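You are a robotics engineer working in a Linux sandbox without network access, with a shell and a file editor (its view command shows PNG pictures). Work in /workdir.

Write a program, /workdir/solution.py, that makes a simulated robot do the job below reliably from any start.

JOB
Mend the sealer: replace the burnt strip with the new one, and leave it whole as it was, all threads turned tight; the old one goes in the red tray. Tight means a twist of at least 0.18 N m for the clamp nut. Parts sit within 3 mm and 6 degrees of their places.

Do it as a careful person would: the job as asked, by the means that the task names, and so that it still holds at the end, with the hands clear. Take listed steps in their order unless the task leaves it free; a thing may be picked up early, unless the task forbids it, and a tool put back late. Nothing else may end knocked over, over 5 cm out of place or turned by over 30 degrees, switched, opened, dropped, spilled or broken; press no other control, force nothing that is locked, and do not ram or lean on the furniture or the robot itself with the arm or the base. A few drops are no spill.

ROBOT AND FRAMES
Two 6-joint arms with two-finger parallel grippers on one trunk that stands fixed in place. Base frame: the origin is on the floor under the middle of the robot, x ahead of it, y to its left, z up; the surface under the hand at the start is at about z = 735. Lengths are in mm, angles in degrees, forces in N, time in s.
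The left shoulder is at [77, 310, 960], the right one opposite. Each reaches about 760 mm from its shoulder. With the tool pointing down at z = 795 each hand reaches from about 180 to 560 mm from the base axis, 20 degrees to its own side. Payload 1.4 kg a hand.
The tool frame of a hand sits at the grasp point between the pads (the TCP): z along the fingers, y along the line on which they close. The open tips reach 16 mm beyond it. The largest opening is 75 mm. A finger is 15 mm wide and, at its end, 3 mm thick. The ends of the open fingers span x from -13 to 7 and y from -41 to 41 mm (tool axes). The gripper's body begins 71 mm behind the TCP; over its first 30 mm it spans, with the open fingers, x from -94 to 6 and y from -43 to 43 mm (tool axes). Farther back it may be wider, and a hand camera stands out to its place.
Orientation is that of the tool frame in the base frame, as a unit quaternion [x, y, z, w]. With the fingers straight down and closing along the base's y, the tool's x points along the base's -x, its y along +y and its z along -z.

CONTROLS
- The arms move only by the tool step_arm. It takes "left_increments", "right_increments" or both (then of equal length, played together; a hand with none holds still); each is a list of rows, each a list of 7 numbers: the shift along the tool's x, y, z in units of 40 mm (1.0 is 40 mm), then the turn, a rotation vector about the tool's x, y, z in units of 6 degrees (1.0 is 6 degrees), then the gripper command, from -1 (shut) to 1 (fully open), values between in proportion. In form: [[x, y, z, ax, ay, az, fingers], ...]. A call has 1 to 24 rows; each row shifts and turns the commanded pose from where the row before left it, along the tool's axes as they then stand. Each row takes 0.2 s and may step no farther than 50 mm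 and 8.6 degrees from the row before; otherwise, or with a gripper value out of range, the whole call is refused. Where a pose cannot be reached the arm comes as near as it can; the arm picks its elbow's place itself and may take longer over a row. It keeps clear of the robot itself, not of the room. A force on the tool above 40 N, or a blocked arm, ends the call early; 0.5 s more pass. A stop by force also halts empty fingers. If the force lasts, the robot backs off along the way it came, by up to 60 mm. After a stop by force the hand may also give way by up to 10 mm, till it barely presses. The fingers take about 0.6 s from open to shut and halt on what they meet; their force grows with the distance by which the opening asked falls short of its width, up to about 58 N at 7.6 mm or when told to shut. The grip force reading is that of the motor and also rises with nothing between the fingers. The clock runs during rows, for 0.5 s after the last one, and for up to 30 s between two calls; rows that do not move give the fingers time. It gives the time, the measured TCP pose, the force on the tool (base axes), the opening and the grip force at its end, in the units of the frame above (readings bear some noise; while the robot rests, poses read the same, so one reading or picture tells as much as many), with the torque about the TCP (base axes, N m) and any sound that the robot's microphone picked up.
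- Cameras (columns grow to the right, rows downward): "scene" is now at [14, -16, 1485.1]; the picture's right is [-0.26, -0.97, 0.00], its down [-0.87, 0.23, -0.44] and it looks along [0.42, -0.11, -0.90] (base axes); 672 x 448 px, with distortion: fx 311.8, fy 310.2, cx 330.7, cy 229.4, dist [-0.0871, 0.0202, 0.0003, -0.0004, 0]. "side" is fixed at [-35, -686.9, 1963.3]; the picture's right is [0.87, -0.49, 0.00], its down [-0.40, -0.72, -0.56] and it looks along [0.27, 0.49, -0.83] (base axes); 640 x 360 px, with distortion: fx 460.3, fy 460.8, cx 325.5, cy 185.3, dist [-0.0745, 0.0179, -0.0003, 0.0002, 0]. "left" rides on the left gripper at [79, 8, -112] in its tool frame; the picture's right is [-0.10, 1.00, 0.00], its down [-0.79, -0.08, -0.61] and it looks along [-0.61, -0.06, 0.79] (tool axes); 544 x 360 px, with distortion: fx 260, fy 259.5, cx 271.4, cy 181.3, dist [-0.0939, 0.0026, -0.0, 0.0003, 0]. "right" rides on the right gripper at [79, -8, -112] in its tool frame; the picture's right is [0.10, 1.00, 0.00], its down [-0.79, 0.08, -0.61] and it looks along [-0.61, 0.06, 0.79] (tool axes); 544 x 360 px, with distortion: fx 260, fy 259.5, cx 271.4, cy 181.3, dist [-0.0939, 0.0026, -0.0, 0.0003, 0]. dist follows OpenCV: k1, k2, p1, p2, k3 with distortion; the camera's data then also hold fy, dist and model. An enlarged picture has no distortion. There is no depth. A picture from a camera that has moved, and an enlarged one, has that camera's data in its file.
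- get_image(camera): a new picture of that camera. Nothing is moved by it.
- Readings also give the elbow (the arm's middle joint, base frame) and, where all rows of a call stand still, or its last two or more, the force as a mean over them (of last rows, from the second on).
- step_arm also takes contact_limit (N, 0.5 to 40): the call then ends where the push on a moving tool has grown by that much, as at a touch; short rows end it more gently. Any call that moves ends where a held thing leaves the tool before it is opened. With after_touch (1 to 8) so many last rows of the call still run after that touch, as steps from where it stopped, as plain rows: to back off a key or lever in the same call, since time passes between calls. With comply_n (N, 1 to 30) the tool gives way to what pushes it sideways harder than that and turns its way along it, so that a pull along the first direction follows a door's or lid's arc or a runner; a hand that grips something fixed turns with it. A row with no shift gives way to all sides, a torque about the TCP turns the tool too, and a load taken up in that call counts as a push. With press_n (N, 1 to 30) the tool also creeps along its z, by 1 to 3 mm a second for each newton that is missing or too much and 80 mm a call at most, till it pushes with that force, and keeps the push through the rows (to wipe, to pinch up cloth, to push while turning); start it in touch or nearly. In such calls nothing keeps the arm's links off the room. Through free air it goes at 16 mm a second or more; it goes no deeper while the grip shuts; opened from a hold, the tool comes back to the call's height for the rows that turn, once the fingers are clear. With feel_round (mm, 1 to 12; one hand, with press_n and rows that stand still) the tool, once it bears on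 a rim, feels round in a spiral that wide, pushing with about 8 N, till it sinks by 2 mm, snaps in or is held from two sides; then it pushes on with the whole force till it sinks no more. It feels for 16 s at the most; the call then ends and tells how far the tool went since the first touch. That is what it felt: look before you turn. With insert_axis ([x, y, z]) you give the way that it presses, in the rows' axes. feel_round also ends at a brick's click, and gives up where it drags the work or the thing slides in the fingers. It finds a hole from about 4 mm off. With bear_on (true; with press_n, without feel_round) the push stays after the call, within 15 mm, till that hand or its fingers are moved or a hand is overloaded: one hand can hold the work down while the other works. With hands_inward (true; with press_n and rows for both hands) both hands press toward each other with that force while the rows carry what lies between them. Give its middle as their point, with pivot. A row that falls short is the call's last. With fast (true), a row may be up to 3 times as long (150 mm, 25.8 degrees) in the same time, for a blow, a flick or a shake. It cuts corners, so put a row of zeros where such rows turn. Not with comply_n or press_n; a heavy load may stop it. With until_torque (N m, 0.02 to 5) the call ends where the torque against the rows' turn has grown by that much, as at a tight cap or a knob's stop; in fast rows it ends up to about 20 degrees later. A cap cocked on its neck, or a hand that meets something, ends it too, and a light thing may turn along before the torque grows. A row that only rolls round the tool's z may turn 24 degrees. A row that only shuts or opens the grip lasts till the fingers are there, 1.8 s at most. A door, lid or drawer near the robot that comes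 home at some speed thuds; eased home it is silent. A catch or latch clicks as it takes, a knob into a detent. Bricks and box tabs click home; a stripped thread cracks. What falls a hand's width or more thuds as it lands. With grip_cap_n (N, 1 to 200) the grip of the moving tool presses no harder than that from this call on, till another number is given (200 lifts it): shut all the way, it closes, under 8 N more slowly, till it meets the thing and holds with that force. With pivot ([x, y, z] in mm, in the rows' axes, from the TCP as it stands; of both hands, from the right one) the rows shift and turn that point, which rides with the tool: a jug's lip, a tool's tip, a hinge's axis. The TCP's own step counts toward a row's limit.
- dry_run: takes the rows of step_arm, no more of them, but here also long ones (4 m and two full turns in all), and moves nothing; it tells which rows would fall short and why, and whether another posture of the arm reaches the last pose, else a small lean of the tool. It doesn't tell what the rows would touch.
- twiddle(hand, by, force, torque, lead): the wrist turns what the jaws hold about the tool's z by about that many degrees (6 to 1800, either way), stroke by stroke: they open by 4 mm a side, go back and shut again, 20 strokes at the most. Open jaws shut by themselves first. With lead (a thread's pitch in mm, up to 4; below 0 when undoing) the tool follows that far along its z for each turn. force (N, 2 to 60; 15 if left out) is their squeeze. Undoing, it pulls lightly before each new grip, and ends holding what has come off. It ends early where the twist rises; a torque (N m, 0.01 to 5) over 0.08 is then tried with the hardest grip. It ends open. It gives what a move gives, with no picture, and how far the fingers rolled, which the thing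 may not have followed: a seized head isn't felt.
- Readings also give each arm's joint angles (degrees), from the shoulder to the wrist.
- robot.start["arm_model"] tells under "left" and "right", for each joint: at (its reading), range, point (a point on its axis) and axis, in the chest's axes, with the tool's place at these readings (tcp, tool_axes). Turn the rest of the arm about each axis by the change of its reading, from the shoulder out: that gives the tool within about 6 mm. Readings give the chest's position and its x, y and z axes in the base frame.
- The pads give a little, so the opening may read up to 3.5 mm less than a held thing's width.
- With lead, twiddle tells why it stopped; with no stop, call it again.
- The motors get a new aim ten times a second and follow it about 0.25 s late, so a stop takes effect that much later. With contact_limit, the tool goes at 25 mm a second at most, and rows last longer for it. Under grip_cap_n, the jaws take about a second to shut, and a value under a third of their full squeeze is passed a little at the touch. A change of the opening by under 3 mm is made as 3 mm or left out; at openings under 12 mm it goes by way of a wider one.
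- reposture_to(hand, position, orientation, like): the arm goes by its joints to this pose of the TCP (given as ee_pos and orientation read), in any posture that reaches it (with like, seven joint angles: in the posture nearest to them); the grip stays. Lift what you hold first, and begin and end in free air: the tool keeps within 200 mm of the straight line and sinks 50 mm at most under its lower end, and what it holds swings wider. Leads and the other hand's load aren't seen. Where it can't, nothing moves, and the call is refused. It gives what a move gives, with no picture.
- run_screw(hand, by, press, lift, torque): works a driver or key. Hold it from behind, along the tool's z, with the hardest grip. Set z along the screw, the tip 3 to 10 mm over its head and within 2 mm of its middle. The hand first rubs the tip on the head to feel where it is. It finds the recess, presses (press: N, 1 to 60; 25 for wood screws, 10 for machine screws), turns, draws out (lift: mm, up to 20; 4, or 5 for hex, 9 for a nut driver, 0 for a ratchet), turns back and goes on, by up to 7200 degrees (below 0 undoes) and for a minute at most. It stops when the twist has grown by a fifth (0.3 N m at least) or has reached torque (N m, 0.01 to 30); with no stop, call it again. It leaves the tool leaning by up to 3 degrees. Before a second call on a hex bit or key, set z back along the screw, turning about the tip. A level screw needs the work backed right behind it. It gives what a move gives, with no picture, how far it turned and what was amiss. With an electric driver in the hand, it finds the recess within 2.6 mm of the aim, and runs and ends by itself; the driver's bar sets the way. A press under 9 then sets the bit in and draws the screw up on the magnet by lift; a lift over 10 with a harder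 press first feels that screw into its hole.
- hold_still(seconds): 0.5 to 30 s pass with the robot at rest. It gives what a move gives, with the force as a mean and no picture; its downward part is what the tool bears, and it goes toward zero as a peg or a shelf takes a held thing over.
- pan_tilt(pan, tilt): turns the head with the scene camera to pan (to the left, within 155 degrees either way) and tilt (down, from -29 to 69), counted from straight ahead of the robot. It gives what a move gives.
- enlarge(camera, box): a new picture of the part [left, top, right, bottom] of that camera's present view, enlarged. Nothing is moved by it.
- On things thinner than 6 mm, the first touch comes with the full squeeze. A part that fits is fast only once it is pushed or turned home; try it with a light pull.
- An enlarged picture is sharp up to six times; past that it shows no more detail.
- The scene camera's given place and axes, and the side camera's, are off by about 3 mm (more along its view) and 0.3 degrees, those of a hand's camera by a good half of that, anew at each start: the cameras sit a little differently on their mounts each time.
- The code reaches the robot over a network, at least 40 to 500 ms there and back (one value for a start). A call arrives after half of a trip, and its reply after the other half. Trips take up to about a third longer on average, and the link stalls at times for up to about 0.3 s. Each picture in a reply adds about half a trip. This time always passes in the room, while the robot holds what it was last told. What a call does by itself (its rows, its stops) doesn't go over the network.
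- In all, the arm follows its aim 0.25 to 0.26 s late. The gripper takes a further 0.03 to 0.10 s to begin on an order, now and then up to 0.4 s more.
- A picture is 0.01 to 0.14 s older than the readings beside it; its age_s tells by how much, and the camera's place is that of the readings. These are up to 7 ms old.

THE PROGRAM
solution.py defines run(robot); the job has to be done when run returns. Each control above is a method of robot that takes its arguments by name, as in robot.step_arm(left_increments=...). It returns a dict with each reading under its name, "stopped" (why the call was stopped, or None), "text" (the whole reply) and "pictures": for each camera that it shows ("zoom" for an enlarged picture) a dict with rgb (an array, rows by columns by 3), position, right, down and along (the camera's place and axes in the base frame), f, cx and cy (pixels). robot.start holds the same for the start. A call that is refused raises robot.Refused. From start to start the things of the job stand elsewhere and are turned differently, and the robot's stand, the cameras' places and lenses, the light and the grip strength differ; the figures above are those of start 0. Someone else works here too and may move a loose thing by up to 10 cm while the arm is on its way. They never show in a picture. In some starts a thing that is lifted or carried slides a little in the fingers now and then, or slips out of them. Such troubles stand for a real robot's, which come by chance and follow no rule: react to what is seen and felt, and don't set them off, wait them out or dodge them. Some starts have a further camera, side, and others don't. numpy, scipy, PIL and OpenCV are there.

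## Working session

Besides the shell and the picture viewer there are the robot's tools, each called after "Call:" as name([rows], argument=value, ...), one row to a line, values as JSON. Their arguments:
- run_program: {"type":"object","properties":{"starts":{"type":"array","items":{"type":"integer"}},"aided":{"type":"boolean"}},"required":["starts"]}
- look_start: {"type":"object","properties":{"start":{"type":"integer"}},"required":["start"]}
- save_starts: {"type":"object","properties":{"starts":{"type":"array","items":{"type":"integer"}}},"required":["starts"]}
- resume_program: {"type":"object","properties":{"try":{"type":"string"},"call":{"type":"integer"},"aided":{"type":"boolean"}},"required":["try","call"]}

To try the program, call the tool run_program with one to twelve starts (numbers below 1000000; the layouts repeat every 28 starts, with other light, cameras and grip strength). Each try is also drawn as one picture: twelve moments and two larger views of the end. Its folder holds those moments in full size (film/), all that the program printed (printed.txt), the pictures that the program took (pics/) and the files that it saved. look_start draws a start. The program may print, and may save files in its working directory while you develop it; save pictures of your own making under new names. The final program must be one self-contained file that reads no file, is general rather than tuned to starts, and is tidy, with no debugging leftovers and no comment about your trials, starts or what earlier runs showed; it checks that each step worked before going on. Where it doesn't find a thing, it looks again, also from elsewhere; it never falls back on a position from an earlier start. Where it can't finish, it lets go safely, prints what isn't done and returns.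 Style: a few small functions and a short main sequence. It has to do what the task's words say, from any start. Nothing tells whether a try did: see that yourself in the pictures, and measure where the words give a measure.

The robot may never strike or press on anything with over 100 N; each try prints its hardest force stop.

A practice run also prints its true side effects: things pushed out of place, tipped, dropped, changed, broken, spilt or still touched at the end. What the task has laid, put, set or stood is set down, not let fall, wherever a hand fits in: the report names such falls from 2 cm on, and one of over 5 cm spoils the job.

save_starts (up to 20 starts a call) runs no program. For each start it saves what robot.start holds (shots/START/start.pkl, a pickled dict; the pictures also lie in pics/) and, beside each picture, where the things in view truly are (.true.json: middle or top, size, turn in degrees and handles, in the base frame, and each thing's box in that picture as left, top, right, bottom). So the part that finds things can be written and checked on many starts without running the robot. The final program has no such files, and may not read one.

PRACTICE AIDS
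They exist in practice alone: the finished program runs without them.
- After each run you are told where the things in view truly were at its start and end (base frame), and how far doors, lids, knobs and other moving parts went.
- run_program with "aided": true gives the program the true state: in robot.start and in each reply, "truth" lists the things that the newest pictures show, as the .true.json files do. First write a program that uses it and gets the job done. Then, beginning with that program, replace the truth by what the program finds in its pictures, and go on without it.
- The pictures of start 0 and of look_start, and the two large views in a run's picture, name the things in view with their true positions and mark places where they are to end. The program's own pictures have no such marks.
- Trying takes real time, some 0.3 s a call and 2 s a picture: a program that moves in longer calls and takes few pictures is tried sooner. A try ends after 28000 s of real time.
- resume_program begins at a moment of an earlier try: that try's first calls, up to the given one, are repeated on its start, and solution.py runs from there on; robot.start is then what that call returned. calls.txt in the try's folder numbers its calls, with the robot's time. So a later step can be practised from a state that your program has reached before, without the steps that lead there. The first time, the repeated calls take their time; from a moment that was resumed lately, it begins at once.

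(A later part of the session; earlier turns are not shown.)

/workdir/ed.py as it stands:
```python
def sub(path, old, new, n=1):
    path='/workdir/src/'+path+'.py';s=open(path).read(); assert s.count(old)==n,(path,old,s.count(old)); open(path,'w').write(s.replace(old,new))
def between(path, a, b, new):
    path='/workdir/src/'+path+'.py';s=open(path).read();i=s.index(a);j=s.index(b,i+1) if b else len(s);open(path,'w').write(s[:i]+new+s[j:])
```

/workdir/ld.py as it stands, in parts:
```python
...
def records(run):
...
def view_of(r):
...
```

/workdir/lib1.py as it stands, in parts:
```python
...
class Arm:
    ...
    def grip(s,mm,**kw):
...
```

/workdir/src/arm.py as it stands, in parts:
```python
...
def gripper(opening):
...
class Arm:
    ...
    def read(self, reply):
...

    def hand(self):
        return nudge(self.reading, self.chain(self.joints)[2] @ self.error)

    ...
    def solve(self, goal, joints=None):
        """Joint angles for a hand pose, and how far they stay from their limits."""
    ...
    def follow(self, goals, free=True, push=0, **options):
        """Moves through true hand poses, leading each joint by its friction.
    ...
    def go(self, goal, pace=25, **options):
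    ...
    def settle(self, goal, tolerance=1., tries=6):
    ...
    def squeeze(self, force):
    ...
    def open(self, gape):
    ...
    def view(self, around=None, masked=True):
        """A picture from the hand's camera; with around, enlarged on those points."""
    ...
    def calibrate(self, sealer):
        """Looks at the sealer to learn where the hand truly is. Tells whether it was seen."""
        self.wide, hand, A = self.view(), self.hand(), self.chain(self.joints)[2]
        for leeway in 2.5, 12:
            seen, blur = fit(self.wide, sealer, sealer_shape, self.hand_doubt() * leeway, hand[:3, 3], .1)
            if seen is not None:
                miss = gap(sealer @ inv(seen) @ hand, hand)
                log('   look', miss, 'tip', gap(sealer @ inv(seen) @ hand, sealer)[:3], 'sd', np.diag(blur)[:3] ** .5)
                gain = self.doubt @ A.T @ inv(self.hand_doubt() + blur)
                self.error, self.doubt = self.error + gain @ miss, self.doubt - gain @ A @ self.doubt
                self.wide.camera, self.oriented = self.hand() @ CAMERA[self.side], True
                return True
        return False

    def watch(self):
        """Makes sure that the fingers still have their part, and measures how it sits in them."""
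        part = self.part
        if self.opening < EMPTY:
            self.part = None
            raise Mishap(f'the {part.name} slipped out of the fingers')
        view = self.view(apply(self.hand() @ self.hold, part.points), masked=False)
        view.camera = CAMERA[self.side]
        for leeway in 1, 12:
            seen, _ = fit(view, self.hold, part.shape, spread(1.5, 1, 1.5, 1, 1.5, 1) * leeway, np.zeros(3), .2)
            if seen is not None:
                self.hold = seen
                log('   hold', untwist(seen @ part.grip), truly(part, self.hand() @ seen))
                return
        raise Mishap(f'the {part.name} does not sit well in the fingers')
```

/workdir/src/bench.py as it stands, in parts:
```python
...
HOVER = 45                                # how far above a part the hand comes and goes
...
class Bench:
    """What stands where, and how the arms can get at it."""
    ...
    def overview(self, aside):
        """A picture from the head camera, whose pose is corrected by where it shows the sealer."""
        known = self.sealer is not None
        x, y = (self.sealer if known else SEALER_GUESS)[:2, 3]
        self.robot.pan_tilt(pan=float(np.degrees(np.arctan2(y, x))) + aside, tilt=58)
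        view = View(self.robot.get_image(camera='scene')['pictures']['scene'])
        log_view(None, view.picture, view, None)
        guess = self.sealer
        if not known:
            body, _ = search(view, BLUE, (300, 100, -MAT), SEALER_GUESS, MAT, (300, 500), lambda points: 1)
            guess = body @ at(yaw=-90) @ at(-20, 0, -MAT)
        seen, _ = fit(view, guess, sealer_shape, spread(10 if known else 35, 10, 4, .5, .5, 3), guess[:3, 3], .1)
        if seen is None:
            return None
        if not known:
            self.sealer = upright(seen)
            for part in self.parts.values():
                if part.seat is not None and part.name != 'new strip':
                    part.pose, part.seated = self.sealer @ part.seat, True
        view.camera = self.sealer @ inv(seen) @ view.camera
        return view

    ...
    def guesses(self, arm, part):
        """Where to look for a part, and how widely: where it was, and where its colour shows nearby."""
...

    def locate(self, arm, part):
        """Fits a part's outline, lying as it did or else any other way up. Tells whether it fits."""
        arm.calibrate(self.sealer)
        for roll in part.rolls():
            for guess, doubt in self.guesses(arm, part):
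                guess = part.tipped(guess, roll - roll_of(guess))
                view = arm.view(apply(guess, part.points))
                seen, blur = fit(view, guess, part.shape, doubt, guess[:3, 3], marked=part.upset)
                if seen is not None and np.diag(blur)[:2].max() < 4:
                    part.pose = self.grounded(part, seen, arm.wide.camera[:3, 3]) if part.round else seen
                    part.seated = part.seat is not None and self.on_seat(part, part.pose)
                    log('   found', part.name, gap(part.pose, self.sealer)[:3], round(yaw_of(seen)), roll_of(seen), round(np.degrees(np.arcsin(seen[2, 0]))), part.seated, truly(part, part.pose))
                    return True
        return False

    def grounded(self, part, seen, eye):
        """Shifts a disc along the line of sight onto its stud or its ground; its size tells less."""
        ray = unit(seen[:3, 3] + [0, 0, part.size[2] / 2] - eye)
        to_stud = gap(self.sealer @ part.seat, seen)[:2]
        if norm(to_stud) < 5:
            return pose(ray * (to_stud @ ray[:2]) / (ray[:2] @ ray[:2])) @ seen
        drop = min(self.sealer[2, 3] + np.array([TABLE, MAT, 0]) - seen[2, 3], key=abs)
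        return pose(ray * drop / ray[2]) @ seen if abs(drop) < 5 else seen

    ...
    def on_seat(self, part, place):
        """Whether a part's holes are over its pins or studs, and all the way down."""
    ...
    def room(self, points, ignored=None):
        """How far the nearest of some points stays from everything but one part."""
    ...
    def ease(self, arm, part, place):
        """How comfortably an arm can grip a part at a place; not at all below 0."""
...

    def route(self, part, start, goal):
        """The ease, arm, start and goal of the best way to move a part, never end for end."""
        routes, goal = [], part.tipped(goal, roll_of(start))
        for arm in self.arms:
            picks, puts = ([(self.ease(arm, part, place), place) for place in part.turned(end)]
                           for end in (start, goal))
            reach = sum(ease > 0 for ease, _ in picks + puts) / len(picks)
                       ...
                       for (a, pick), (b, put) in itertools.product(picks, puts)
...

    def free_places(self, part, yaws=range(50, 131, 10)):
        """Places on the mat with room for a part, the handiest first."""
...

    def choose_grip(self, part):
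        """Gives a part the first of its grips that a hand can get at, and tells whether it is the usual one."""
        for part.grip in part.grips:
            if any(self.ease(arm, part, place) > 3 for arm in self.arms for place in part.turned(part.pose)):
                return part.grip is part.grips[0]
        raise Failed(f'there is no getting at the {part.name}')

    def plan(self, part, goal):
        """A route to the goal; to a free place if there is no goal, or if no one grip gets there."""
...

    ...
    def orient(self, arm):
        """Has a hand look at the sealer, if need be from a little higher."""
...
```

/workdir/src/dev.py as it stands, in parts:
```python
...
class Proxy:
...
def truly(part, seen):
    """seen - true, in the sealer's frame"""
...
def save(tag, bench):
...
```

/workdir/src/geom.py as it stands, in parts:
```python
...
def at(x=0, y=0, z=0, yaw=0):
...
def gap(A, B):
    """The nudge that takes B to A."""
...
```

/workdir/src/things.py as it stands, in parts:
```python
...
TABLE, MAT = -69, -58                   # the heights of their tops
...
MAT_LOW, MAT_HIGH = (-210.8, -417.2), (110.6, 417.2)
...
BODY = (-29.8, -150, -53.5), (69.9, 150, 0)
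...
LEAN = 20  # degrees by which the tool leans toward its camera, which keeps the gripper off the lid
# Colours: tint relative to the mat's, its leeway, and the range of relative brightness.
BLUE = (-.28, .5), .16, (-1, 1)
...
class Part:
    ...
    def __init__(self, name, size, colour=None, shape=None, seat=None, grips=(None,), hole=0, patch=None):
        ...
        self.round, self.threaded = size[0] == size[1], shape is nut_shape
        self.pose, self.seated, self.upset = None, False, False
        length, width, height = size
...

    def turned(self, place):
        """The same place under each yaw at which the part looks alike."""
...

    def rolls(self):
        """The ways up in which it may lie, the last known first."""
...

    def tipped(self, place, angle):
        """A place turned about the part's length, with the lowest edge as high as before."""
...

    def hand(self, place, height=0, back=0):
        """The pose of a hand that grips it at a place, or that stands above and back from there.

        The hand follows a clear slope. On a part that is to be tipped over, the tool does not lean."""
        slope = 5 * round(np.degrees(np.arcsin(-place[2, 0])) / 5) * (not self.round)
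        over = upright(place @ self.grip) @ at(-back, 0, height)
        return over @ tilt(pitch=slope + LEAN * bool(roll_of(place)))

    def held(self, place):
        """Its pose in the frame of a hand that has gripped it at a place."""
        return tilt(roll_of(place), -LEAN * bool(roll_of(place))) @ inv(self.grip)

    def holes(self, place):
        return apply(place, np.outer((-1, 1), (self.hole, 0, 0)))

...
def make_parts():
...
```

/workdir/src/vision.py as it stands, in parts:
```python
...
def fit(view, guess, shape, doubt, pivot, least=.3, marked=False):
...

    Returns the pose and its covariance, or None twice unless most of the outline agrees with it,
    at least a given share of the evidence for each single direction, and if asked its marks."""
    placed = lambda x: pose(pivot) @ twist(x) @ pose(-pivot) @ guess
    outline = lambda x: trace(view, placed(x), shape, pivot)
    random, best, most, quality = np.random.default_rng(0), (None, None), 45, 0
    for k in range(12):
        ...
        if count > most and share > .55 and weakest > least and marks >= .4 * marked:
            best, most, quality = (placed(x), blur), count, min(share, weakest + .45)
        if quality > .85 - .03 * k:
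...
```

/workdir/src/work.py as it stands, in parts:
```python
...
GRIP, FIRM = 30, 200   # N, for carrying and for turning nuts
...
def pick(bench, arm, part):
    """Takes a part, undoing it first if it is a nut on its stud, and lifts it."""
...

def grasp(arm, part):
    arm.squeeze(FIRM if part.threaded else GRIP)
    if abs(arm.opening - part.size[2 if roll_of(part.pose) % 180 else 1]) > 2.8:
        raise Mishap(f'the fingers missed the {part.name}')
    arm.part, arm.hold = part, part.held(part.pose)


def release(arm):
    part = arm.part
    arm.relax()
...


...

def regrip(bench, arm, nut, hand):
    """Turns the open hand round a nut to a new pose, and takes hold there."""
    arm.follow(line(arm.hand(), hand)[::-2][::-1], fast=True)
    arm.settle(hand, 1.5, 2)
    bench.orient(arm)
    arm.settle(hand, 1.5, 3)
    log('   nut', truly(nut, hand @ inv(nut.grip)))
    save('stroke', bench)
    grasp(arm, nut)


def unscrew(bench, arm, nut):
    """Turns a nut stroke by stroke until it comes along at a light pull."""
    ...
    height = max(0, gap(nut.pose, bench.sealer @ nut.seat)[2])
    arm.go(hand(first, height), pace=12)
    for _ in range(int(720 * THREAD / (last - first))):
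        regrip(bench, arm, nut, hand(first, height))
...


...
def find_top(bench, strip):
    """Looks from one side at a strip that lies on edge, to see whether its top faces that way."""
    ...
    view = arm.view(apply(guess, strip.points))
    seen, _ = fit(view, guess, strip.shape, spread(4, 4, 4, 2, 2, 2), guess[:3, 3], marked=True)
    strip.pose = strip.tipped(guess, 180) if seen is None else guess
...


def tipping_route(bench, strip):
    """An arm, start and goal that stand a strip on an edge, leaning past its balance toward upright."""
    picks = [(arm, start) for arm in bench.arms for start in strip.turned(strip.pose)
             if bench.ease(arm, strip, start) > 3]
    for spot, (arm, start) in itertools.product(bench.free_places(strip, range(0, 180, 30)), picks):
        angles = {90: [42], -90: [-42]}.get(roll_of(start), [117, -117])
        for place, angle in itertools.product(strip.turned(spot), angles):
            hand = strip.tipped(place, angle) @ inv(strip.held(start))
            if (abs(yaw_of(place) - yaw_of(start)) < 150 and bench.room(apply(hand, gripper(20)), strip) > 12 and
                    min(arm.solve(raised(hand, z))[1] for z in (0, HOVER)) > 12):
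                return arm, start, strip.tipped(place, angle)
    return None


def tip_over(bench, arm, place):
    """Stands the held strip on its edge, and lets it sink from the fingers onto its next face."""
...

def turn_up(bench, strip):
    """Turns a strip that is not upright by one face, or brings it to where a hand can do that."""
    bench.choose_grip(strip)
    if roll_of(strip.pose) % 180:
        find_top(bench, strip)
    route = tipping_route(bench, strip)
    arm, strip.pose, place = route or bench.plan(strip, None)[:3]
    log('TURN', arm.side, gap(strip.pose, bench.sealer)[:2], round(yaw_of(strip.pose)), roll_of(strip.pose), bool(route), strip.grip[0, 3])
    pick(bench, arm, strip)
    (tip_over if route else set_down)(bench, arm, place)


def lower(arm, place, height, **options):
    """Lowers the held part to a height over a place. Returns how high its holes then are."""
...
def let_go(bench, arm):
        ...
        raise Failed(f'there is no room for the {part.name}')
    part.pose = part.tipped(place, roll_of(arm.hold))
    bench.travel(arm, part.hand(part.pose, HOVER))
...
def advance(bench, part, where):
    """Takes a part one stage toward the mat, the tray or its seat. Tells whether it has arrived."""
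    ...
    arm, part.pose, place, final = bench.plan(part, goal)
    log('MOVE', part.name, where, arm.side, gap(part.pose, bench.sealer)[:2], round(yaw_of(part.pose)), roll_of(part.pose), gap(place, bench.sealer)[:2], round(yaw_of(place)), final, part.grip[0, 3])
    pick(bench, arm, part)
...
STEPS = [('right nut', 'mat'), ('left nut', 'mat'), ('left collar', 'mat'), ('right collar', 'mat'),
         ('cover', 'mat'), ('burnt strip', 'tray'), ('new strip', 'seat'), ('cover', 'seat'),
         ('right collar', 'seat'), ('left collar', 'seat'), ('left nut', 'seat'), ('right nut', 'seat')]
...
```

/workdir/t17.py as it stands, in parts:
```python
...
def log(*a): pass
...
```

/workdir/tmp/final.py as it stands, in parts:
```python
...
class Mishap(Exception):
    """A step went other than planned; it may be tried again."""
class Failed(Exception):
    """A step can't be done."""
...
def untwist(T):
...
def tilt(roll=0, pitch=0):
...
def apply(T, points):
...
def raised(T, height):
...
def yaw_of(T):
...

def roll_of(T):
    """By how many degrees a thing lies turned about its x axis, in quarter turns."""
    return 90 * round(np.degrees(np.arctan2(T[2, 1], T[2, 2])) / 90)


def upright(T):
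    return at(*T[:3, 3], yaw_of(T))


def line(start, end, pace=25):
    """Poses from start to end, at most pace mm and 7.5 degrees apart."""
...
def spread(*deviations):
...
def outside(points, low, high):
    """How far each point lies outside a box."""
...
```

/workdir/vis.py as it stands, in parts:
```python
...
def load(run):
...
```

```bash
cd /workdir && cp -r src src_026 && cat > tmp/e.py <<'EOF'
exec(open('/workdir/ed.py').read())
between('geom','def roll_of','def upright','''def roll_of(T):
    """By how many degrees a thing lies turned about its x axis; a small slant is not counted."""
    roll = round(np.degrees(np.arctan2(T[2, 1], T[2, 2])))
    square = 90 * round(roll / 90)
    return square if abs(roll - square) < 9 else roll


''')
sub('vision','''    Returns the pose and its covariance, or None twice unless most of the outline agrees with it,
    at least a given share of the evidence for each single direction, and if asked its marks."""''',
'''    Returns the pose, its covariance and a score. There is no pose unless most of the outline agrees,
    at least a given share of the evidence for each single direction, and if asked its marks."""''')
sub('vision',"(None, None), 45, 0","(None, None, 0), 45, 0")
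sub('vision',"best, most, quality = (placed(x), blur), count,","best, most, quality = (placed(x), blur, count * share), count,")
sub('arm',"seen, blur = fit(self.wide","seen, blur, _ = fit(self.wide")
sub('arm',"seen, _ = fit(view, self.hold, part.shape, spread(1.5, 1, 1.5, 1, 1.5, 1) * leeway, np.zeros(3), .2)","seen = fit(view, self.hold, part.shape, spread(1.5, 1, 1.5, 1, 1.5, 1) * leeway, np.zeros(3), .2)[0]")
sub('bench',"seen, _ = fit(view, guess, sealer_shape, spread(10 if known else 35, 10, 4, .5, .5, 3), guess[:3, 3], .1)","seen = fit(view, guess, sealer_shape, spread(10 if known else 35, 10, 4, .5, .5, 3), guess[:3, 3], .1)[0]")
sub('work',"seen, _ = fit(view, guess, strip.shape, spread(4, 4, 4, 2, 2, 2), guess[:3, 3], marked=True)","seen = fit(view, guess, strip.shape, spread(4, 4, 4, 2, 2, 2), guess[:3, 3], marked=True)[0]")
between('things','    def rolls(self)','    def tipped','''    def fit(self, view, guess, doubt):
        """Its pose in a picture, with the covariance. A strip that was upset may lie any way up."""
        fits, length = [], np.r_[0, 0, 0, guess[:3, 0]]
        for roll in np.arange(0, 360, 22.5) if self.upset and self.shape is strip_shape else [0]:
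            leeway = np.outer(length, length) * (60 if roll % 90 else 0)
            fits.append(fit(view, self.tipped(guess, roll - roll_of(guess)), self.shape, doubt + leeway,
                            guess[:3, 3], marked=self.upset))
        return max(fits, key=lambda result: result[2])[:2]

''')
between('things','    def hand(self','    def holes','''    def hand(self, place, height=0, back=0):
        """The pose of a hand that grips it at a place, or that stands above and back from there.

        The hand follows a clear slope. On a part that is to be tipped over, the tool does not lean."""
        slope = 5 * round(np.degrees(np.arcsin(-place[2, 0])) / 5) * (not self.round)
        over = upright(place @ self.grip) @ at(-back, 0, height)
        return over @ tilt(self.cant, slope + LEAN * bool(roll_of(place)))

    def held(self, place):
        """Its pose in the frame of a hand that has gripped it at a place."""
        return inv(tilt(self.cant, LEAN * bool(roll_of(place)))) @ tilt(roll_of(place)) @ inv(self.grip)

''')
sub('things',"self.pose, self.seated, self.upset = None, False, False","self.pose, self.seated, self.upset, self.cant = None, False, False, 0")
between('bench','    def locate','    def grounded','''    def locate(self, arm, part):
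        """Fits a part's outline to a close picture. Tells whether it fits."""
        arm.calibrate(self.sealer)
        for guess, doubt in self.guesses(arm, part):
            seen, blur = part.fit(arm.view(apply(guess, part.points)), guess, doubt)
            if seen is not None and np.diag(blur)[:2].max() < 4:
                part.pose = self.grounded(part, upright(seen), arm.wide.camera[:3, 3]) if part.round else seen
                part.seated = part.seat is not None and self.on_seat(part, part.pose)
                log('   found', part.name, gap(part.pose, self.sealer)[:3], round(yaw_of(seen)), roll_of(seen), round(np.degrees(np.arcsin(seen[2, 0]))), part.seated, truly(part, part.pose))
                return True
        return False

''')
EOF
python3 tmp/e.py && cat > t27.py <<'EOF'
exec(open('/workdir/t17.py').read().split("if __name__")[0])
P=make_parts()['new strip'];P.upset=True
fit0=fit
def fit(*a,**k):
    o=fit0(*a,**k);ALL.append((o[2],o[0]));return o
def true(r,name,seen):
    ts=[t for t in r['truth'] if 'centre' in t and t['name'].endswith('strip')]
    c=apply(r['trueS']@inv(r['S'])@seen,[0,0,5]);t=min(ts,key=lambda t:norm(t['centre']-c));return c-t['centre'],t['tilt'],t['name'][:3]
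for a in sys.argv[1:]:
    run,_,ns=a.partition(':');done=set()
    for r in records(run):
        if r['shape']!='strip_shape' or r['held'] or r['n'] in done or ns and str(r['n']) not in ns.split(','): continue
        done.add(r['n']);ALL=[];t=time.time();seen,blur=P.fit(view_of(r),r['guess'],r['doubt'])
        top=sorted([(int(s),int(np.degrees(np.arctan2(T[2,1],T[2,2])))) for s,T in ALL if T is not None])[::-1]
        print(run[:3]+run[9:],r['n'],'d%.0f'%r['doubt'][0,0]**.5,'%.0fs'%(time.time()-t),top[:5],*(true(r,0,seen) if seen is not None else ''))
EOF
export OMP_NUM_THREADS=1; (python3 t27.py 026_start781 > tmp/o1.txt &) ; python3 t27.py 023_start102:343,365,366,376 023_start850 023_start567 023_start620; sleep 20; cat tmp/o1.txt
```

```text
023102 343 d3 4s [(329, 0), (329, 0), (329, 0), (259, 1), (257, 4)] [-0.66  0.08 -1.11] 0 new
023102 365 d3 5s [(226, 90), (226, 90), (226, 90), (226, -89), (226, -89)] [ 1.47 -0.16  1.6 ] 90 new
023102 366 d8 3s [(226, 90), (226, 90), (226, 90), (226, 90), (226, 90)] [1.45 0.11 1.93] 90 new
023102 376 d3 5s [(226, 91), (226, 91), (226, 91), (226, 90), (226, -88)] [1.66 0.14 2.06] 90 new
023850 312 d3 5s [(315, 0), (315, 0), (313, 0), (244, -179), (242, -179)] [0.45 0.66 0.71] 0 bur
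023850 317 d3 4s [(317, 0), (317, 0), (317, 0), (247, 3), (247, 2)] [ 0.21 -0.94  0.8 ] 0 new
023850 320 d3 4s [(309, 0), (309, 0), (246, -179), (246, -179), (239, 3)] [ 0.26 -0.29  0.32] 0 new
023850 350 d3 4s [(305, 0), (303, 0), (246, 179), (246, 178), (240, -174)] [0.56 0.03 0.75] 0 new
023567 313 d3 5s [(319, 0), (319, 0), (317, 0), (317, 0), (246, -179)] [-1.01  0.48  1.17] 0 bur
023567 317 d3 2s [(315, 0), (313, 0), (313, 0), (246, -178), (246, -178)] [ 2.1  -3.42  2.69] 0 new
023567 320 d3 4s [(325, 0), (325, 0), (325, 0), (255, 0), (251, 3)] [ 1.25 -3.57  2.13] 0 new
023567 335 d3 6s [(202, 0), (202, -1), (156, -179)] [ 3.67 -0.74  4.92] 0 new
023567 340 d3 4s [(321, 1), (321, 1), (321, 1), (251, 4), (238, -178)] [ 0.92 -2.04  2.02] 0 new
023567 344 d3 4s [(321, 0), (253, 1), (251, 1), (247, 6), (238, -179)] [ 0.92 -1.5   1.45] 0 new
023567 377 d3 4s [(321, 0), (321, 0), (317, 5), (251, 0), (238, 179)] [0.12 0.34 1.93] 0 new
023620 331 d3 5s [(315, 0), (315, 0), (307, 5), (244, -179), (244, -179)] [ 0.14  0.43 -1.49] 0 bur
023620 337 d3 5s [(309, 0), (307, 0), (307, 0), (242, 179), (242, 179)] [ 0.67 -0.75  1.06] 0 bur
023620 340 d3 5s [(307, 0), (307, 0), (305, 0), (234, -179), (234, -179)] [ 0.82 -1.02  1.58] 0 bur
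023620 362 d3 5s [(321, 0), (321, 0), (315, 0), (313, 0), (246, 179)] [0.3  0.87 1.34] 0 bur
023620 366 d3 5s [(329, -1), (259, 0), (259, 0), (253, 3), (246, 178)] [ 0.08 -1.58  2.47] 0 new
023620 369 d3 6s [(329, -1), (329, -1), (259, 1), (259, 0), (259, 0)] [-0.37 -2.04  2.41] 0 new
023620 386 d3 5s [(329, 0), (329, 0), (329, 0), (327, 0), (246, 179)] [ 0.77 -0.4   1.55] 0 new
023620 389 d3 4s [(315, 0), (315, 0), (307, 5), (246, 179), (246, 179)] [1.34 0.22 1.97] 0 new
023620 393 d3 3s [(315, 0), (313, 0), (313, 0), (246, -179), (246, -179)] [1.12 0.81 1.65] 0 new
023620 434 d3 4s [(309, 4), (238, -175), (238, -175), (237, 0), (237, 0)] [-0.4   0.05  0.72] 0 new
026781 340 d3 4s [(268, 1), (268, 1), (266, 1), (246, 8), (246, -178)] [-0.94 -1.28  0.6 ] 0 new
026781 345 d3 4s [(301, 0), (299, 1), (299, 0), (299, 0), (246, -178)] [-1.06 -1.13  0.27] 0 new
026781 362 d3 4s [(323, 1), (323, 1), (323, 0), (323, 0), (249, 5)] [-0.19 -1.09  1.47] 0 new
026781 366 d3 4s [(315, 0), (246, 179), (246, -179), (245, 1), (245, 0)] [ 0.01 -0.5   1.9 ] 0 new
026781 384 d3 4s [(293, 0), (293, -1), (242, 179), (242, 178), (234, -174)] [-0.08 -1.8   0.8 ] 1 new
026781 387 d3 3s [(299, 0), (299, 0), (297, 0), (244, 179), (244, 179)] [-0.18 -1.15  0.78] 1 new
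026781 404 d3 3s [(253, -1), (250, -1), (246, 178), (243, 4), (242, 178)] [-0.17 -2.67 -1.24] 5 new
026781 407 d3 3s [(301, 0), (301, 0), (301, 0), (301, 0), (246, 179)] [-0.52 -1.89 -0.57] 5 new
026781 427 d3 4s [(293, -23), (292, -23), (290, 1), (286, -23), (211, 156)] [-0.05  0.3   0.77] 23 new
026781 431 d3 6s [(282, -23), (280, -23), (202, 156), (202, 156)] [ 0.32  0.82 -0.02] 23 new
026781 432 d8 6s [(286, -23), (280, 0), (241, 0), (209, 156), (168, 90)] [0.38 0.69 0.75] 23 new
026781 438 d3 8s [(288, -23), (140, 179)] [0.42 0.7  0.36] 23 new
026781 439 d8 6s [(290, -23), (288, 0), (207, 156), (193, -174), (163, 89)] [0.36 0.76 0.67] 23 new
026781 445 d3 5s [(293, -23), (284, 0), (284, 0), (216, 157), (213, 157)] [-0.25  1.17  0.08] 23 new
026781 449 d3 6s [(250, -23), (211, 156), (203, -171), (106, 88), (106, -91)] [-0.57  8.1   0.18] 23 new
026781 450 d8 7s [(282, 0), (233, -23), (193, 156)] [ -3.26   8.65 -10.54] 23 new
026781 451 d10 9s []
026781 452 d3 7s [(300, -23), (219, 156), (134, 88), (101, 89), (101, -90)] [0.13 0.57 0.1 ] 23 new
026781 453 d8 7s [(286, -23), (280, 0), (205, 156), (162, -81)] [0.2  0.25 0.67] 23 new
026781 454 d10 8s [(175, 157)] [0.   1.07 0.63] 23 new
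026781 460 d3 4s [(295, 1), (269, -22), (269, -22), (257, -22), (193, 157)] [ -3.03   3.95 -11.25] 23 new
026781 463 d3 5s [(311, 1), (278, -22), (277, -23), (268, 4), (201, 157)] [ -2.91   2.5  -10.8 ] 23 new
```

```bash
cd /workdir && cat > tmp/e.py <<'EOF'
exec(open('/workdir/ed.py').read())
between('things','    def fit(self','    def tipped','''    def fits(self, view, guess, doubt):
        """Fits its outline to a picture, each way up in turn if it is a strip that was upset."""
        length = np.r_[0, 0, 0, guess[:3, 0]]
        for roll in np.arange(0, 360, 22.5) if self.upset and self.shape is strip_shape else [0]:
            leeway = np.outer(length, length) * (60 if roll % 90 else 0)
            yield fit(view, self.tipped(guess, roll - roll_of(guess)), self.shape, doubt + leeway, guess[:3, 3],
                      marked=self.upset)

''')
between('things','    def hand(self','    def holes','''    def hand(self, place, height=0, back=0):
        """The pose of a hand that grips it at a place, or above and back from there. It follows a clear slope."""
        slope = 5 * round(np.degrees(np.arcsin(-place[2, 0])) / 5) * (not self.round)
        return upright(place @ self.grip) @ at(-back, 0, height) @ tilt(pitch=slope) @ self.slant

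    def held(self, place):
        """Its pose in the frame of a hand that has gripped it at a place."""
        return inv(self.slant) @ tilt(roll_of(place)) @ inv(self.grip)

''')
sub('things',"self.pose, self.seated, self.upset, self.cant = None, False, False, 0","self.pose, self.seated, self.upset, self.slant = None, False, False, SLANTS[0]")
sub('things',"# Colours: tint","SLANTS = [tilt(), tilt(pitch=LEAN), tilt(20), tilt(-20)]  # of a hand: as usual, without lean, or to a side\n# Colours: tint")
between('bench','    def locate','    def grounded','''    def locate(self, arm, part):
        """Fits a part's outline to a close picture. Tells whether it fits."""
        arm.calibrate(self.sealer)
        for guess, doubt in self.guesses(arm, part):
            fits = [(score, seen) for seen, blur, score in part.fits(arm.view(apply(guess, part.points)), guess, doubt)
                    if score and np.diag(blur)[:2].max() < 4 and not (part.upset and self.sunken(part, seen))]
            if fits:
                seen = max(fits, key=lambda pair: pair[0])[1]
                part.pose = self.grounded(part, upright(seen), arm.wide.camera[:3, 3]) if part.round else seen
                part.seated = part.seat is not None and self.on_seat(part, part.pose)
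                log('   found', part.name, gap(part.pose, self.sealer)[:3], round(yaw_of(seen)), roll_of(seen), round(np.degrees(np.arcsin(seen[2, 0]))), part.seated, truly(part, part.pose))
                return True
        return False

    def sunken(self, part, place):
        """Whether a place would put a part well into the mat or the table."""
        points = apply(inv(self.sealer) @ place, part.points)
        return (points[:, 2] < np.where(outside(points[:, :2], MAT_LOW, MAT_HIGH) < -5, MAT, TABLE) - 6).any()

''')
between('bench','    def choose_grip','    def plan','''    def choose_grip(self, part):
        """Gives a part the first of its grips that a hand can get at, and tells whether it is the usual one."""
        for part.slant, part.grip in itertools.product(SLANTS, part.grips):
            if self.picks(part, part.pose):
                return part.slant is SLANTS[0] and part.grip is part.grips[0]
        raise Failed(f'there is no getting at the {part.name}')

''')
sub('bench','''    def route(self''','''    def picks(self, part, place):
        """Each arm and way round in which a part can be gripped at a place."""
        return [(arm, way) for arm in self.arms for way in part.turned(place) if self.ease(arm, part, way) > 3]

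    def route(self''')
between('work','def grasp','def release','''def grasp(arm, part):
    hold = part.held(part.pose)
    arm.squeeze(FIRM if part.threaded else GRIP)
    if abs(arm.opening - np.ptp(apply(hold, part.points)[:, 1])) > (5 if part.upset else 2.8):
        raise Mishap(f'the fingers missed the {part.name}')
    arm.part, arm.hold = part, hold


''')
between('work','def regrip','def unscrew','''def regrip(bench, arm, nut, hand):
    """Lifts the open hand off a nut, turns it to a new pose, and takes hold there."""
    turn = line(*(raised(T, hand[2, 3] + 14 - T[2, 3]) for T in (arm.hand(), hand)))
    arm.follow(turn[:1] * 2 + turn[::-2][::-1], fast=True)
    bench.orient(arm)
    arm.settle(hand, 1.5, 4)
    log('   nut', gap(hand, arm.hand())[:3], truly(nut, hand @ inv(nut.grip)))
    save('stroke', bench)
    grasp(arm, nut)


''')
sub('work',"    arm.go(hand(first, height), pace=12)\n","")
between('work','def tipping_route','def tip_over','''def tipping_route(bench, strip):
    """An arm, start and goal that stand a strip on an edge, leaning past its balance toward upright."""
    strip.grip, strip.slant = strip.grips[0], tilt(pitch=LEAN)
    picks = bench.picks(strip, strip.pose)
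    for spot, (arm, start) in itertools.product(bench.free_places(strip, range(0, 180, 30)), picks):
        angles = {90: [42], -90: [-42]}.get(roll_of(start), [117, -117])
        for place, angle in itertools.product(strip.turned(spot), angles):
            hand = strip.tipped(place, angle) @ inv(strip.held(start))
            if (abs(yaw_of(place) - yaw_of(start)) < 150 and bench.room(apply(hand, gripper(20)), strip) > 12 and
                    min(arm.solve(raised(hand, z))[1] for z in (0, HOVER)) > 12 and bench.picks(strip, spot)):
                return arm, start, strip.tipped(place, angle)
    return None


''')
between('work','def turn_up','def lower','''def turn_up(bench, strip):
    """Turns a strip that is not upright by one face, or first lays it flat where a hand can do that."""
    route = None if roll_of(strip.pose) % 90 else tipping_route(bench, strip)
    if route and roll_of(strip.pose) % 180:
        find_top(bench, strip)
        route = tipping_route(bench, strip)
    arm, strip.pose, place = route or bench.plan(strip, None)[:3]
    log('TURN', arm.side, gap(strip.pose, bench.sealer)[:2], round(yaw_of(strip.pose)), roll_of(strip.pose), bool(route), strip.grip[0, 3], untwist(strip.slant)[3:5])
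    pick(bench, arm, strip)
    (tip_over if route else set_down)(bench, arm, place)


''')
sub('work',"part.tipped(place, roll_of(arm.hold))","part.tipped(place, roll_of(part.slant @ arm.hold))")
sub('work',"final, part.grip[0, 3])","final, part.grip[0, 3], untwist(part.slant)[3:5])")
EOF
python3 tmp/e.py && cat t13.py
```

```text
exec(open('/workdir/ld.py').read())
class Fake:
    def __init__(s,n): s.start=pickle.load(open(f'../shots/{n}/start.pkl','rb'))
seen=set()
for n in range(28):
    c=[t for t in json.load(open(f'../shots/{n}/pics/000_scene.true.json'))['things'] if t['name']=='strip cover'][0]['centre']
    if tuple(c) in seen: continue
    seen.add(tuple(c));b=Proxy.bench=Bench(Fake(n));b.sealer=S=at(c[0],c[1],804);t=time.time()
    for p in b.parts.values():
        if p.seat is not None:p.pose=S@p.seat
    b.parts['new strip'].pose=S@at(-135,-270,-50,90);b.parts['left rest'].pose=S@at(-135,-220,-58,90);b.parts['right rest'].pose=S@at(-135,-320,-58,90);b.parts['tray'].pose=S@at(-30,330,-58)
    out=[]
    for name,where in STEPS:
        part=b.parts[name]
        for k in range(3):
            goal={'mat':lambda:None,'seat':lambda:S@part.seat,'tray':lambda:raised(b.parts['tray'].pose,4)}[where]()
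            try: arm,st,pl,fin=b.plan(part,goal)
            except Failed as e: out.append('FAIL '+name);break
            txt='%s:%s %d>%d'%(''.join(w[0] for w in name.split()),arm.side[0].upper(),round(yaw_of(st)),round(yaw_of(pl)))+(' @%d,%d'%tuple(gap(pl,S)[:2].round()) if where=='mat' or not fin else '')+' e%d/%d'%(b.ease(arm,part,st),b.ease(arm,part,pl))
            if part.threaded and where=='mat':
                lg=log;log=lambda*a:None;txt+=' [%d %d]'%strokes(b,arm,part)[1:];log=lg
            out.append(txt);part.pose=pl
            if fin:break
    print(n,c[:2],round(time.time()-t),'s',' | '.join(out))
```

```bash
cd /workdir && cat > tmp/e.py <<'EOF'
exec(open('/workdir/ed.py').read())
between('bench','    def locate','                part.pose = self.grounded','''    def locate(self, arm, part):
        """Fits a part's outline to a close picture, in doubt lying as it did. Tells whether it fits."""
        arm.calibrate(self.sealer)
        for guess, doubt in self.guesses(arm, part):
            view = arm.view(apply(guess, part.points))
            fits = [(score * (1.05 if roll_of(seen) == roll_of(part.pose) else 1), seen)
                    for seen, blur, score in part.fits(view, guess, doubt)
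                    if score and np.diag(blur)[:2].max() < 4 and not (part.upset and self.sunken(part, seen))]
            if fits:
                seen = max(fits, key=lambda pair: pair[0])[1]
''')
EOF
python3 tmp/e.py && cat > t28.py <<'EOF'
exec(open('/workdir/ld.py').read())
def log(*a): pass
class Fake:
    def __init__(s,n): s.start=pickle.load(open(f'../shots/{n}/start.pkl','rb'))
C={0:(445,-50),1:(395,50),2:(495,-50),3:(445,0),4:(445,-150),6:(495,-100),7:(395,-150),8:(495,0)}
def pick(b,arm,p): ST['arm']=arm
def set_down(b,arm,place):
    p=ST['p'];r=roll_of(place);p.pose=p.tipped(place,(0 if abs(r)<54 else 180 if abs(r)>126 else 90*np.sign(r))-r);ST['log'].append('relay')
def tip_over(b,arm,place): set_down(b,arm,place);ST['log'][-1]='tip'
def fasten(b,arm,place): ST['log'].append('SEAT')
def discard(b,arm,place): ST['log'].append('TRAY')
def save(*a): pass
def find_top(bench,strip):
    post = lambda place, side: strip.hand(place, HOVER + 15, 25) @ at(0, 100 * side)
    merit = lambda arm, *way: min(bench.room(apply(post(*way), gripper(arm.gape))), arm.solve(post(*way))[1])
    m=max(merit(*c) for c in itertools.product(bench.arms, strip.turned(strip.pose), (-1, 1)))
    if m<10: ST['log'].append('top%d'%m)
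rng=np.random.default_rng(int(sys.argv[1]))
for n in map(int,sys.argv[3:]):
    b=Proxy.bench=Bench(Fake(n));b.sealer=S=at(*C[n],804)
    for a in b.arms:a.gape=30
    for p in b.parts.values():
        if p.seat is not None:p.pose=S@p.seat
    b.parts['new strip'].pose=S@at(-135,-270,-50,90);b.parts['left rest'].pose=S@at(-135,-220,-58,90);b.parts['right rest'].pose=S@at(-135,-320,-58,90);b.parts['tray'].pose=S@at(-30,330,-58)
    for name,where in STEPS[:5]:
        part=b.parts[name];part.pose=b.plan(part,None)[2]
    for k in range(int(sys.argv[2])):
        new=k%3>0;p=b.parts['new strip' if new else 'burnt strip'];p.upset=True
        b.parts['burnt strip'].pose=S@at(-30,330,-54);b.parts['new strip'].pose=S@at(-135,-270,-50,90)
        while 1:
            f=rng.uniform();xy=f*np.array((-135,-270) if new else (-30,330))+rng.normal(0,(30,25));yaw=90+rng.normal(0,20)-(0 if new else 90*f*rng.choice([-1,1]));roll=rng.choice([0,90,-90,180])
            top=outside(xy,BODY[0][:2],BODY[1][:2])<0
            p.pose=p.tipped(S@at(*xy,0 if top else MAT,yaw),roll)
            if b.room(apply(raised(p.pose,1),p.points),p)>0: break
        ST=dict(p=p,log=[]);t=time.time()
        try:
            for i in range(8):
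                if advance(b,p,'seat' if new else 'tray'):break
                ST['log'][-1]+='(%d,%d,%d,r%d)'%(*gap(p.pose,S)[:2],yaw_of(p.pose),roll_of(p.pose))
            else: ST['log'].append('LOOP')
        except Failed as e: ST['log'].append('FAILED '+str(e)[:22])
        print(n,'new' if new else 'old','top' if top else 'mat',xy.round(),round(yaw),roll,'%.0fs'%(time.time()-t),*ST['log'],flush=True)
EOF
export OMP_NUM_THREADS=1; (timeout 550 python3 t28.py 1 12 0 1 2 3 > tmp/o1.txt 2>&1 &) ; timeout 550 python3 t28.py 2 12 4 6 7 8; sleep 15; cat tmp/o1.txt
```

```text
4 old top [-2. 94.] 86 -90 0s TRAY
4 new top [ 26. -46.] 93 0 0s FAILED there is no getting at
4 new mat [-110. -201.] 137 0 3s relay(40,-280,-100,r0) SEAT
4 old top [-7. 53.] 59 90 0s relay(-165,0,90,r90) TRAY
4 new top [ 22. -52.] 98 180 9s relay(40,-280,-100,r180) tip(55,-280,-90,r-90) tip(60,-280,90,r0) relay(40,-280,-100,r0) SEAT
4 new mat [-61. -58.] 88 0 0s FAILED there is no getting at
4 old top [-27.   8.] 113 90 0s TRAY
4 new mat [-63. -82.] 73 90 6s relay(-165,0,90,r90) tip(60,-280,90,r0) relay(40,-280,-100,r0) SEAT
4 new mat [-181. -221.] 87 180 7s tip(55,-280,-90,r-90) tip(60,-280,90,r0) relay(40,-280,-100,r0) SEAT
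4 old mat [-46. 249.] 17 -90 0s TRAY
4 new top [ 15. -24.] 74 0 0s SEAT
4 new mat [ -76. -262.] 112 180 6s tip(55,-280,-90,r-90) tip(60,-280,90,r0) relay(40,-280,-100,r0) SEAT
6 old top [-16. 112.] 79 -90 0s TRAY
6 new mat [-182. -244.] 65 90 2s tip(60,-280,90,r0) SEAT
6 new top [ -2. -80.] 72 180 3s relay(-160,0,90,r180) tip(55,-300,90,r90) tip(60,-280,90,r0) SEAT
6 old top [  2. 100.] 65 -90 0s relay(-155,0,90,r-90) TRAY
6 new top [ 20. -71.] 68 -90 5s relay(-155,0,90,r-90) tip(0,-300,-30,r0) relay(-160,140,70,r0) SEAT
6 new mat [-56. -61.] 93 0 0s FAILED there is no getting at
6 old mat [ -5. 304.] 176 -90 0s FAILED there is no getting at
6 new mat [ -48. -114.] 103 0 0s FAILED there is no getting at
6 new mat [-194. -249.] 75 -90 4s tip(0,-300,-30,r0) relay(-160,140,70,r0) SEAT
6 old mat [-47. 153.] 78 90 0s relay(-165,0,-90,r-90) TRAY
6 new top [ -9. -51.] 99 90 1s tip(60,-280,90,r0) SEAT
6 new mat [ -76. -111.] 84 90 2s relay(-165,0,90,r90) tip(60,-280,90,r0) SEAT
7 old top [ 11. 139.] 144 180 0s TRAY
7 new top [  2. -63.] 105 180 4s tip(55,-300,-90,r-90) tip(60,-300,-90,r0) relay(40,-280,-100,r0) SEAT
7 new top [-28.  -4.] 92 0 0s SEAT
7 old top [ 8. 54.] 70 0 0s relay(-160,0,90,r0) TRAY
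7 new top [  6. -75.] 92 -90 1s tip(20,-320,59,r0) SEAT
7 new mat [ -81. -138.] 88 90 1s tip(20,-320,59,r0) SEAT
7 old top [-13.  67.] 83 0 0s TRAY
7 new mat [-111. -212.] 98 -90 1s tip(20,-320,59,r0) SEAT
7 new top [-11. -71.] 92 90 3s tip(60,-300,-90,r0) relay(40,-280,-100,r0) SEAT
7 old top [-2. 68.] 58 180 0s relay(-160,0,90,r180) TRAY
7 new top [-22. -38.] 72 180 4s tip(75,-300,90,r90) tip(60,-300,-90,r0) relay(40,-280,-100,r0) SEAT
7 new top [-26.  10.] 113 90 3s tip(60,-300,-90,r0) relay(40,-280,-100,r0) SEAT
8 old top [-25. 126.] 67 180 0s TRAY
8 new top [-9.  5.] 73 0 0s SEAT
8 new mat [-100. -192.] 111 0 0s SEAT
8 old top [11. 97.] 36 0 0s TRAY
8 new top [ -5. -30.] 73 -90 5s relay(-155,0,90,r-90) tip(0,-300,-30,r0) relay(-160,140,70,r0) SEAT
8 new mat [ -81. -257.] 104 0 0s SEAT
8 old top [  0. 131.] 39 90 0s TRAY
8 new mat [-71. -99.] 81 90 2s relay(-165,0,90,r90) tip(60,-280,90,r0) SEAT
8 new top [  5. -71.] 97 180 2s tip(55,-280,-90,r-90) tip(60,-280,90,r0) SEAT
8 old mat [-29. 250.] 18 180 0s TRAY
8 new mat [ -99. -220.] 122 90 1s tip(60,-280,90,r0) SEAT
8 new mat [-171. -250.] 72 -90 4s tip(0,-300,-30,r0) relay(-160,140,70,r0) SEAT
0 old mat [ -6. 230.] 155 90 0s TRAY
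0 new mat [-110. -170.] 110 90 1s tip(60,-280,90,r0) SEAT
0 new mat [-186. -264.] 82 -90 4s tip(0,-300,-30,r0) relay(-160,140,70,r0) SEAT
0 old top [  1. -10.] 82 180 0s TRAY
0 new top [ -2. -18.] 96 180 2s tip(75,-300,90,r90) tip(60,-280,90,r0) SEAT
0 new top [-22. -39.] 57 180 2s tip(75,-300,90,r90) tip(60,-280,90,r0) SEAT
0 old top [-23. 139.] 148 180 0s TRAY
0 new top [ 12. -33.] 90 180 2s tip(75,-300,90,r90) tip(60,-280,90,r0) SEAT
0 new top [-29. -64.] 95 -90 4s tip(0,-300,-30,r0) relay(-160,140,70,r0) SEAT
0 old mat [-12. 223.] 173 90 0s relay(-165,0,-90,r-90) TRAY
0 new mat [ -43. -139.] 103 90 3s relay(-184,-60,-80,r-90) tip(60,-280,90,r0) SEAT
0 new mat [-55. -19.] 78 -90 6s relay(-155,0,-90,r90) tip(0,-300,-30,r0) relay(-160,140,70,r0) SEAT
1 old top [-10. 124.] 61 90 0s TRAY
1 new top [ 45. -60.] 67 0 0s FAILED there is no getting at
1 new mat [-106. -256.] 93 90 2s tip(60,-280,90,r0) SEAT
1 old top [15. 80.] 131 90 0s relay(-165,0,-90,r-90) TRAY
1 new top [-19. -49.] 105 180 3s tip(-2,-304,-30,r-90) tip(60,-300,-90,r0) SEAT
1 new top [  7. -49.] 67 0 0s SEAT
1 old top [-2. 47.] 150 -90 0s TRAY
1 new top [-23. -36.] 75 0 0s SEAT
1 new top [-29.  10.] 55 -90 2s tip(60,-300,-90,r0) SEAT
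1 old top [-24.  20.] 97 -90 0s TRAY
1 new mat [-43. -75.] 93 180 1s FAILED there is no getting at
1 new mat [ -82. -167.] 76 -90 4s relay(-155,0,-90,r90) tip(0,-300,-30,r0) relay(60,-280,-90,r0) SEAT
2 old mat [-22. 258.] -4 180 0s relay(-160,0,-90,r180) TRAY
2 new top [-19. -73.] 74 180 3s relay(-160,0,90,r180) tip(55,-300,90,r90) tip(60,-280,90,r0) SEAT
2 new top [  3. -47.] 56 -90 5s relay(-155,0,90,r-90) tip(0,-300,-30,r0) relay(-160,140,70,r0) SEAT
2 old mat [-18. 238.] 161 0 0s TRAY
2 new mat [ -83. -141.] 72 0 0s relay(-160,0,90,r0) SEAT
2 new top [-18. -89.] 75 -90 5s relay(-155,0,90,r-90) tip(0,-300,-30,r0) relay(-160,140,70,r0) SEAT
2 old mat [-23. 323.] -14 0 0s TRAY
2 new top [  5. -37.] 114 180 3s relay(-160,0,-90,r180) tip(55,-300,90,r90) tip(60,-280,90,r0) SEAT
2 new top [-12. -51.] 110 -90 1s tip(20,-320,59,r0) SEAT
2 old top [ 2. 29.] 67 -90 0s relay(-155,0,90,r-90) TRAY
2 new top [-20. -20.] 133 90 1s tip(60,-280,90,r0) SEAT
2 new mat [-47. -61.] 91 180 1s FAILED there is no getting at
3 old top [-7. 84.] 62 -90 0s TRAY
3 new mat [-102. -237.] 96 -90 2s tip(20,-320,59,r0) SEAT
3 new mat [-113. -198.] 110 90 1s tip(60,-280,90,r0) SEAT
3 old top [ 4. 28.] 55 90 0s TRAY
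3 new top [  -5. -142.] 73 0 0s SEAT
3 new mat [-159. -229.] 127 180 2s tip(75,-300,90,r90) tip(60,-280,90,r0) SEAT
3 old mat [-30. 328.] 181 90 0s TRAY
3 new top [19. 13.] 106 0 0s relay(-160,0,-90,r0) SEAT
3 new mat [ -71. -134.] 75 -90 5s relay(-155,0,90,r-90) tip(0,-300,-30,r0) relay(-160,140,70,r0) SEAT
3 old top [22. 55.] 110 90 0s relay(-165,0,-90,r-90) TRAY
3 new top [  0. -18.] 94 180 2s tip(75,-300,90,r90) tip(60,-280,90,r0) SEAT
3 new top [ -9. -84.] 58 90 2s relay(-165,0,90,r90) tip(60,-280,90,r0) SEAT
```

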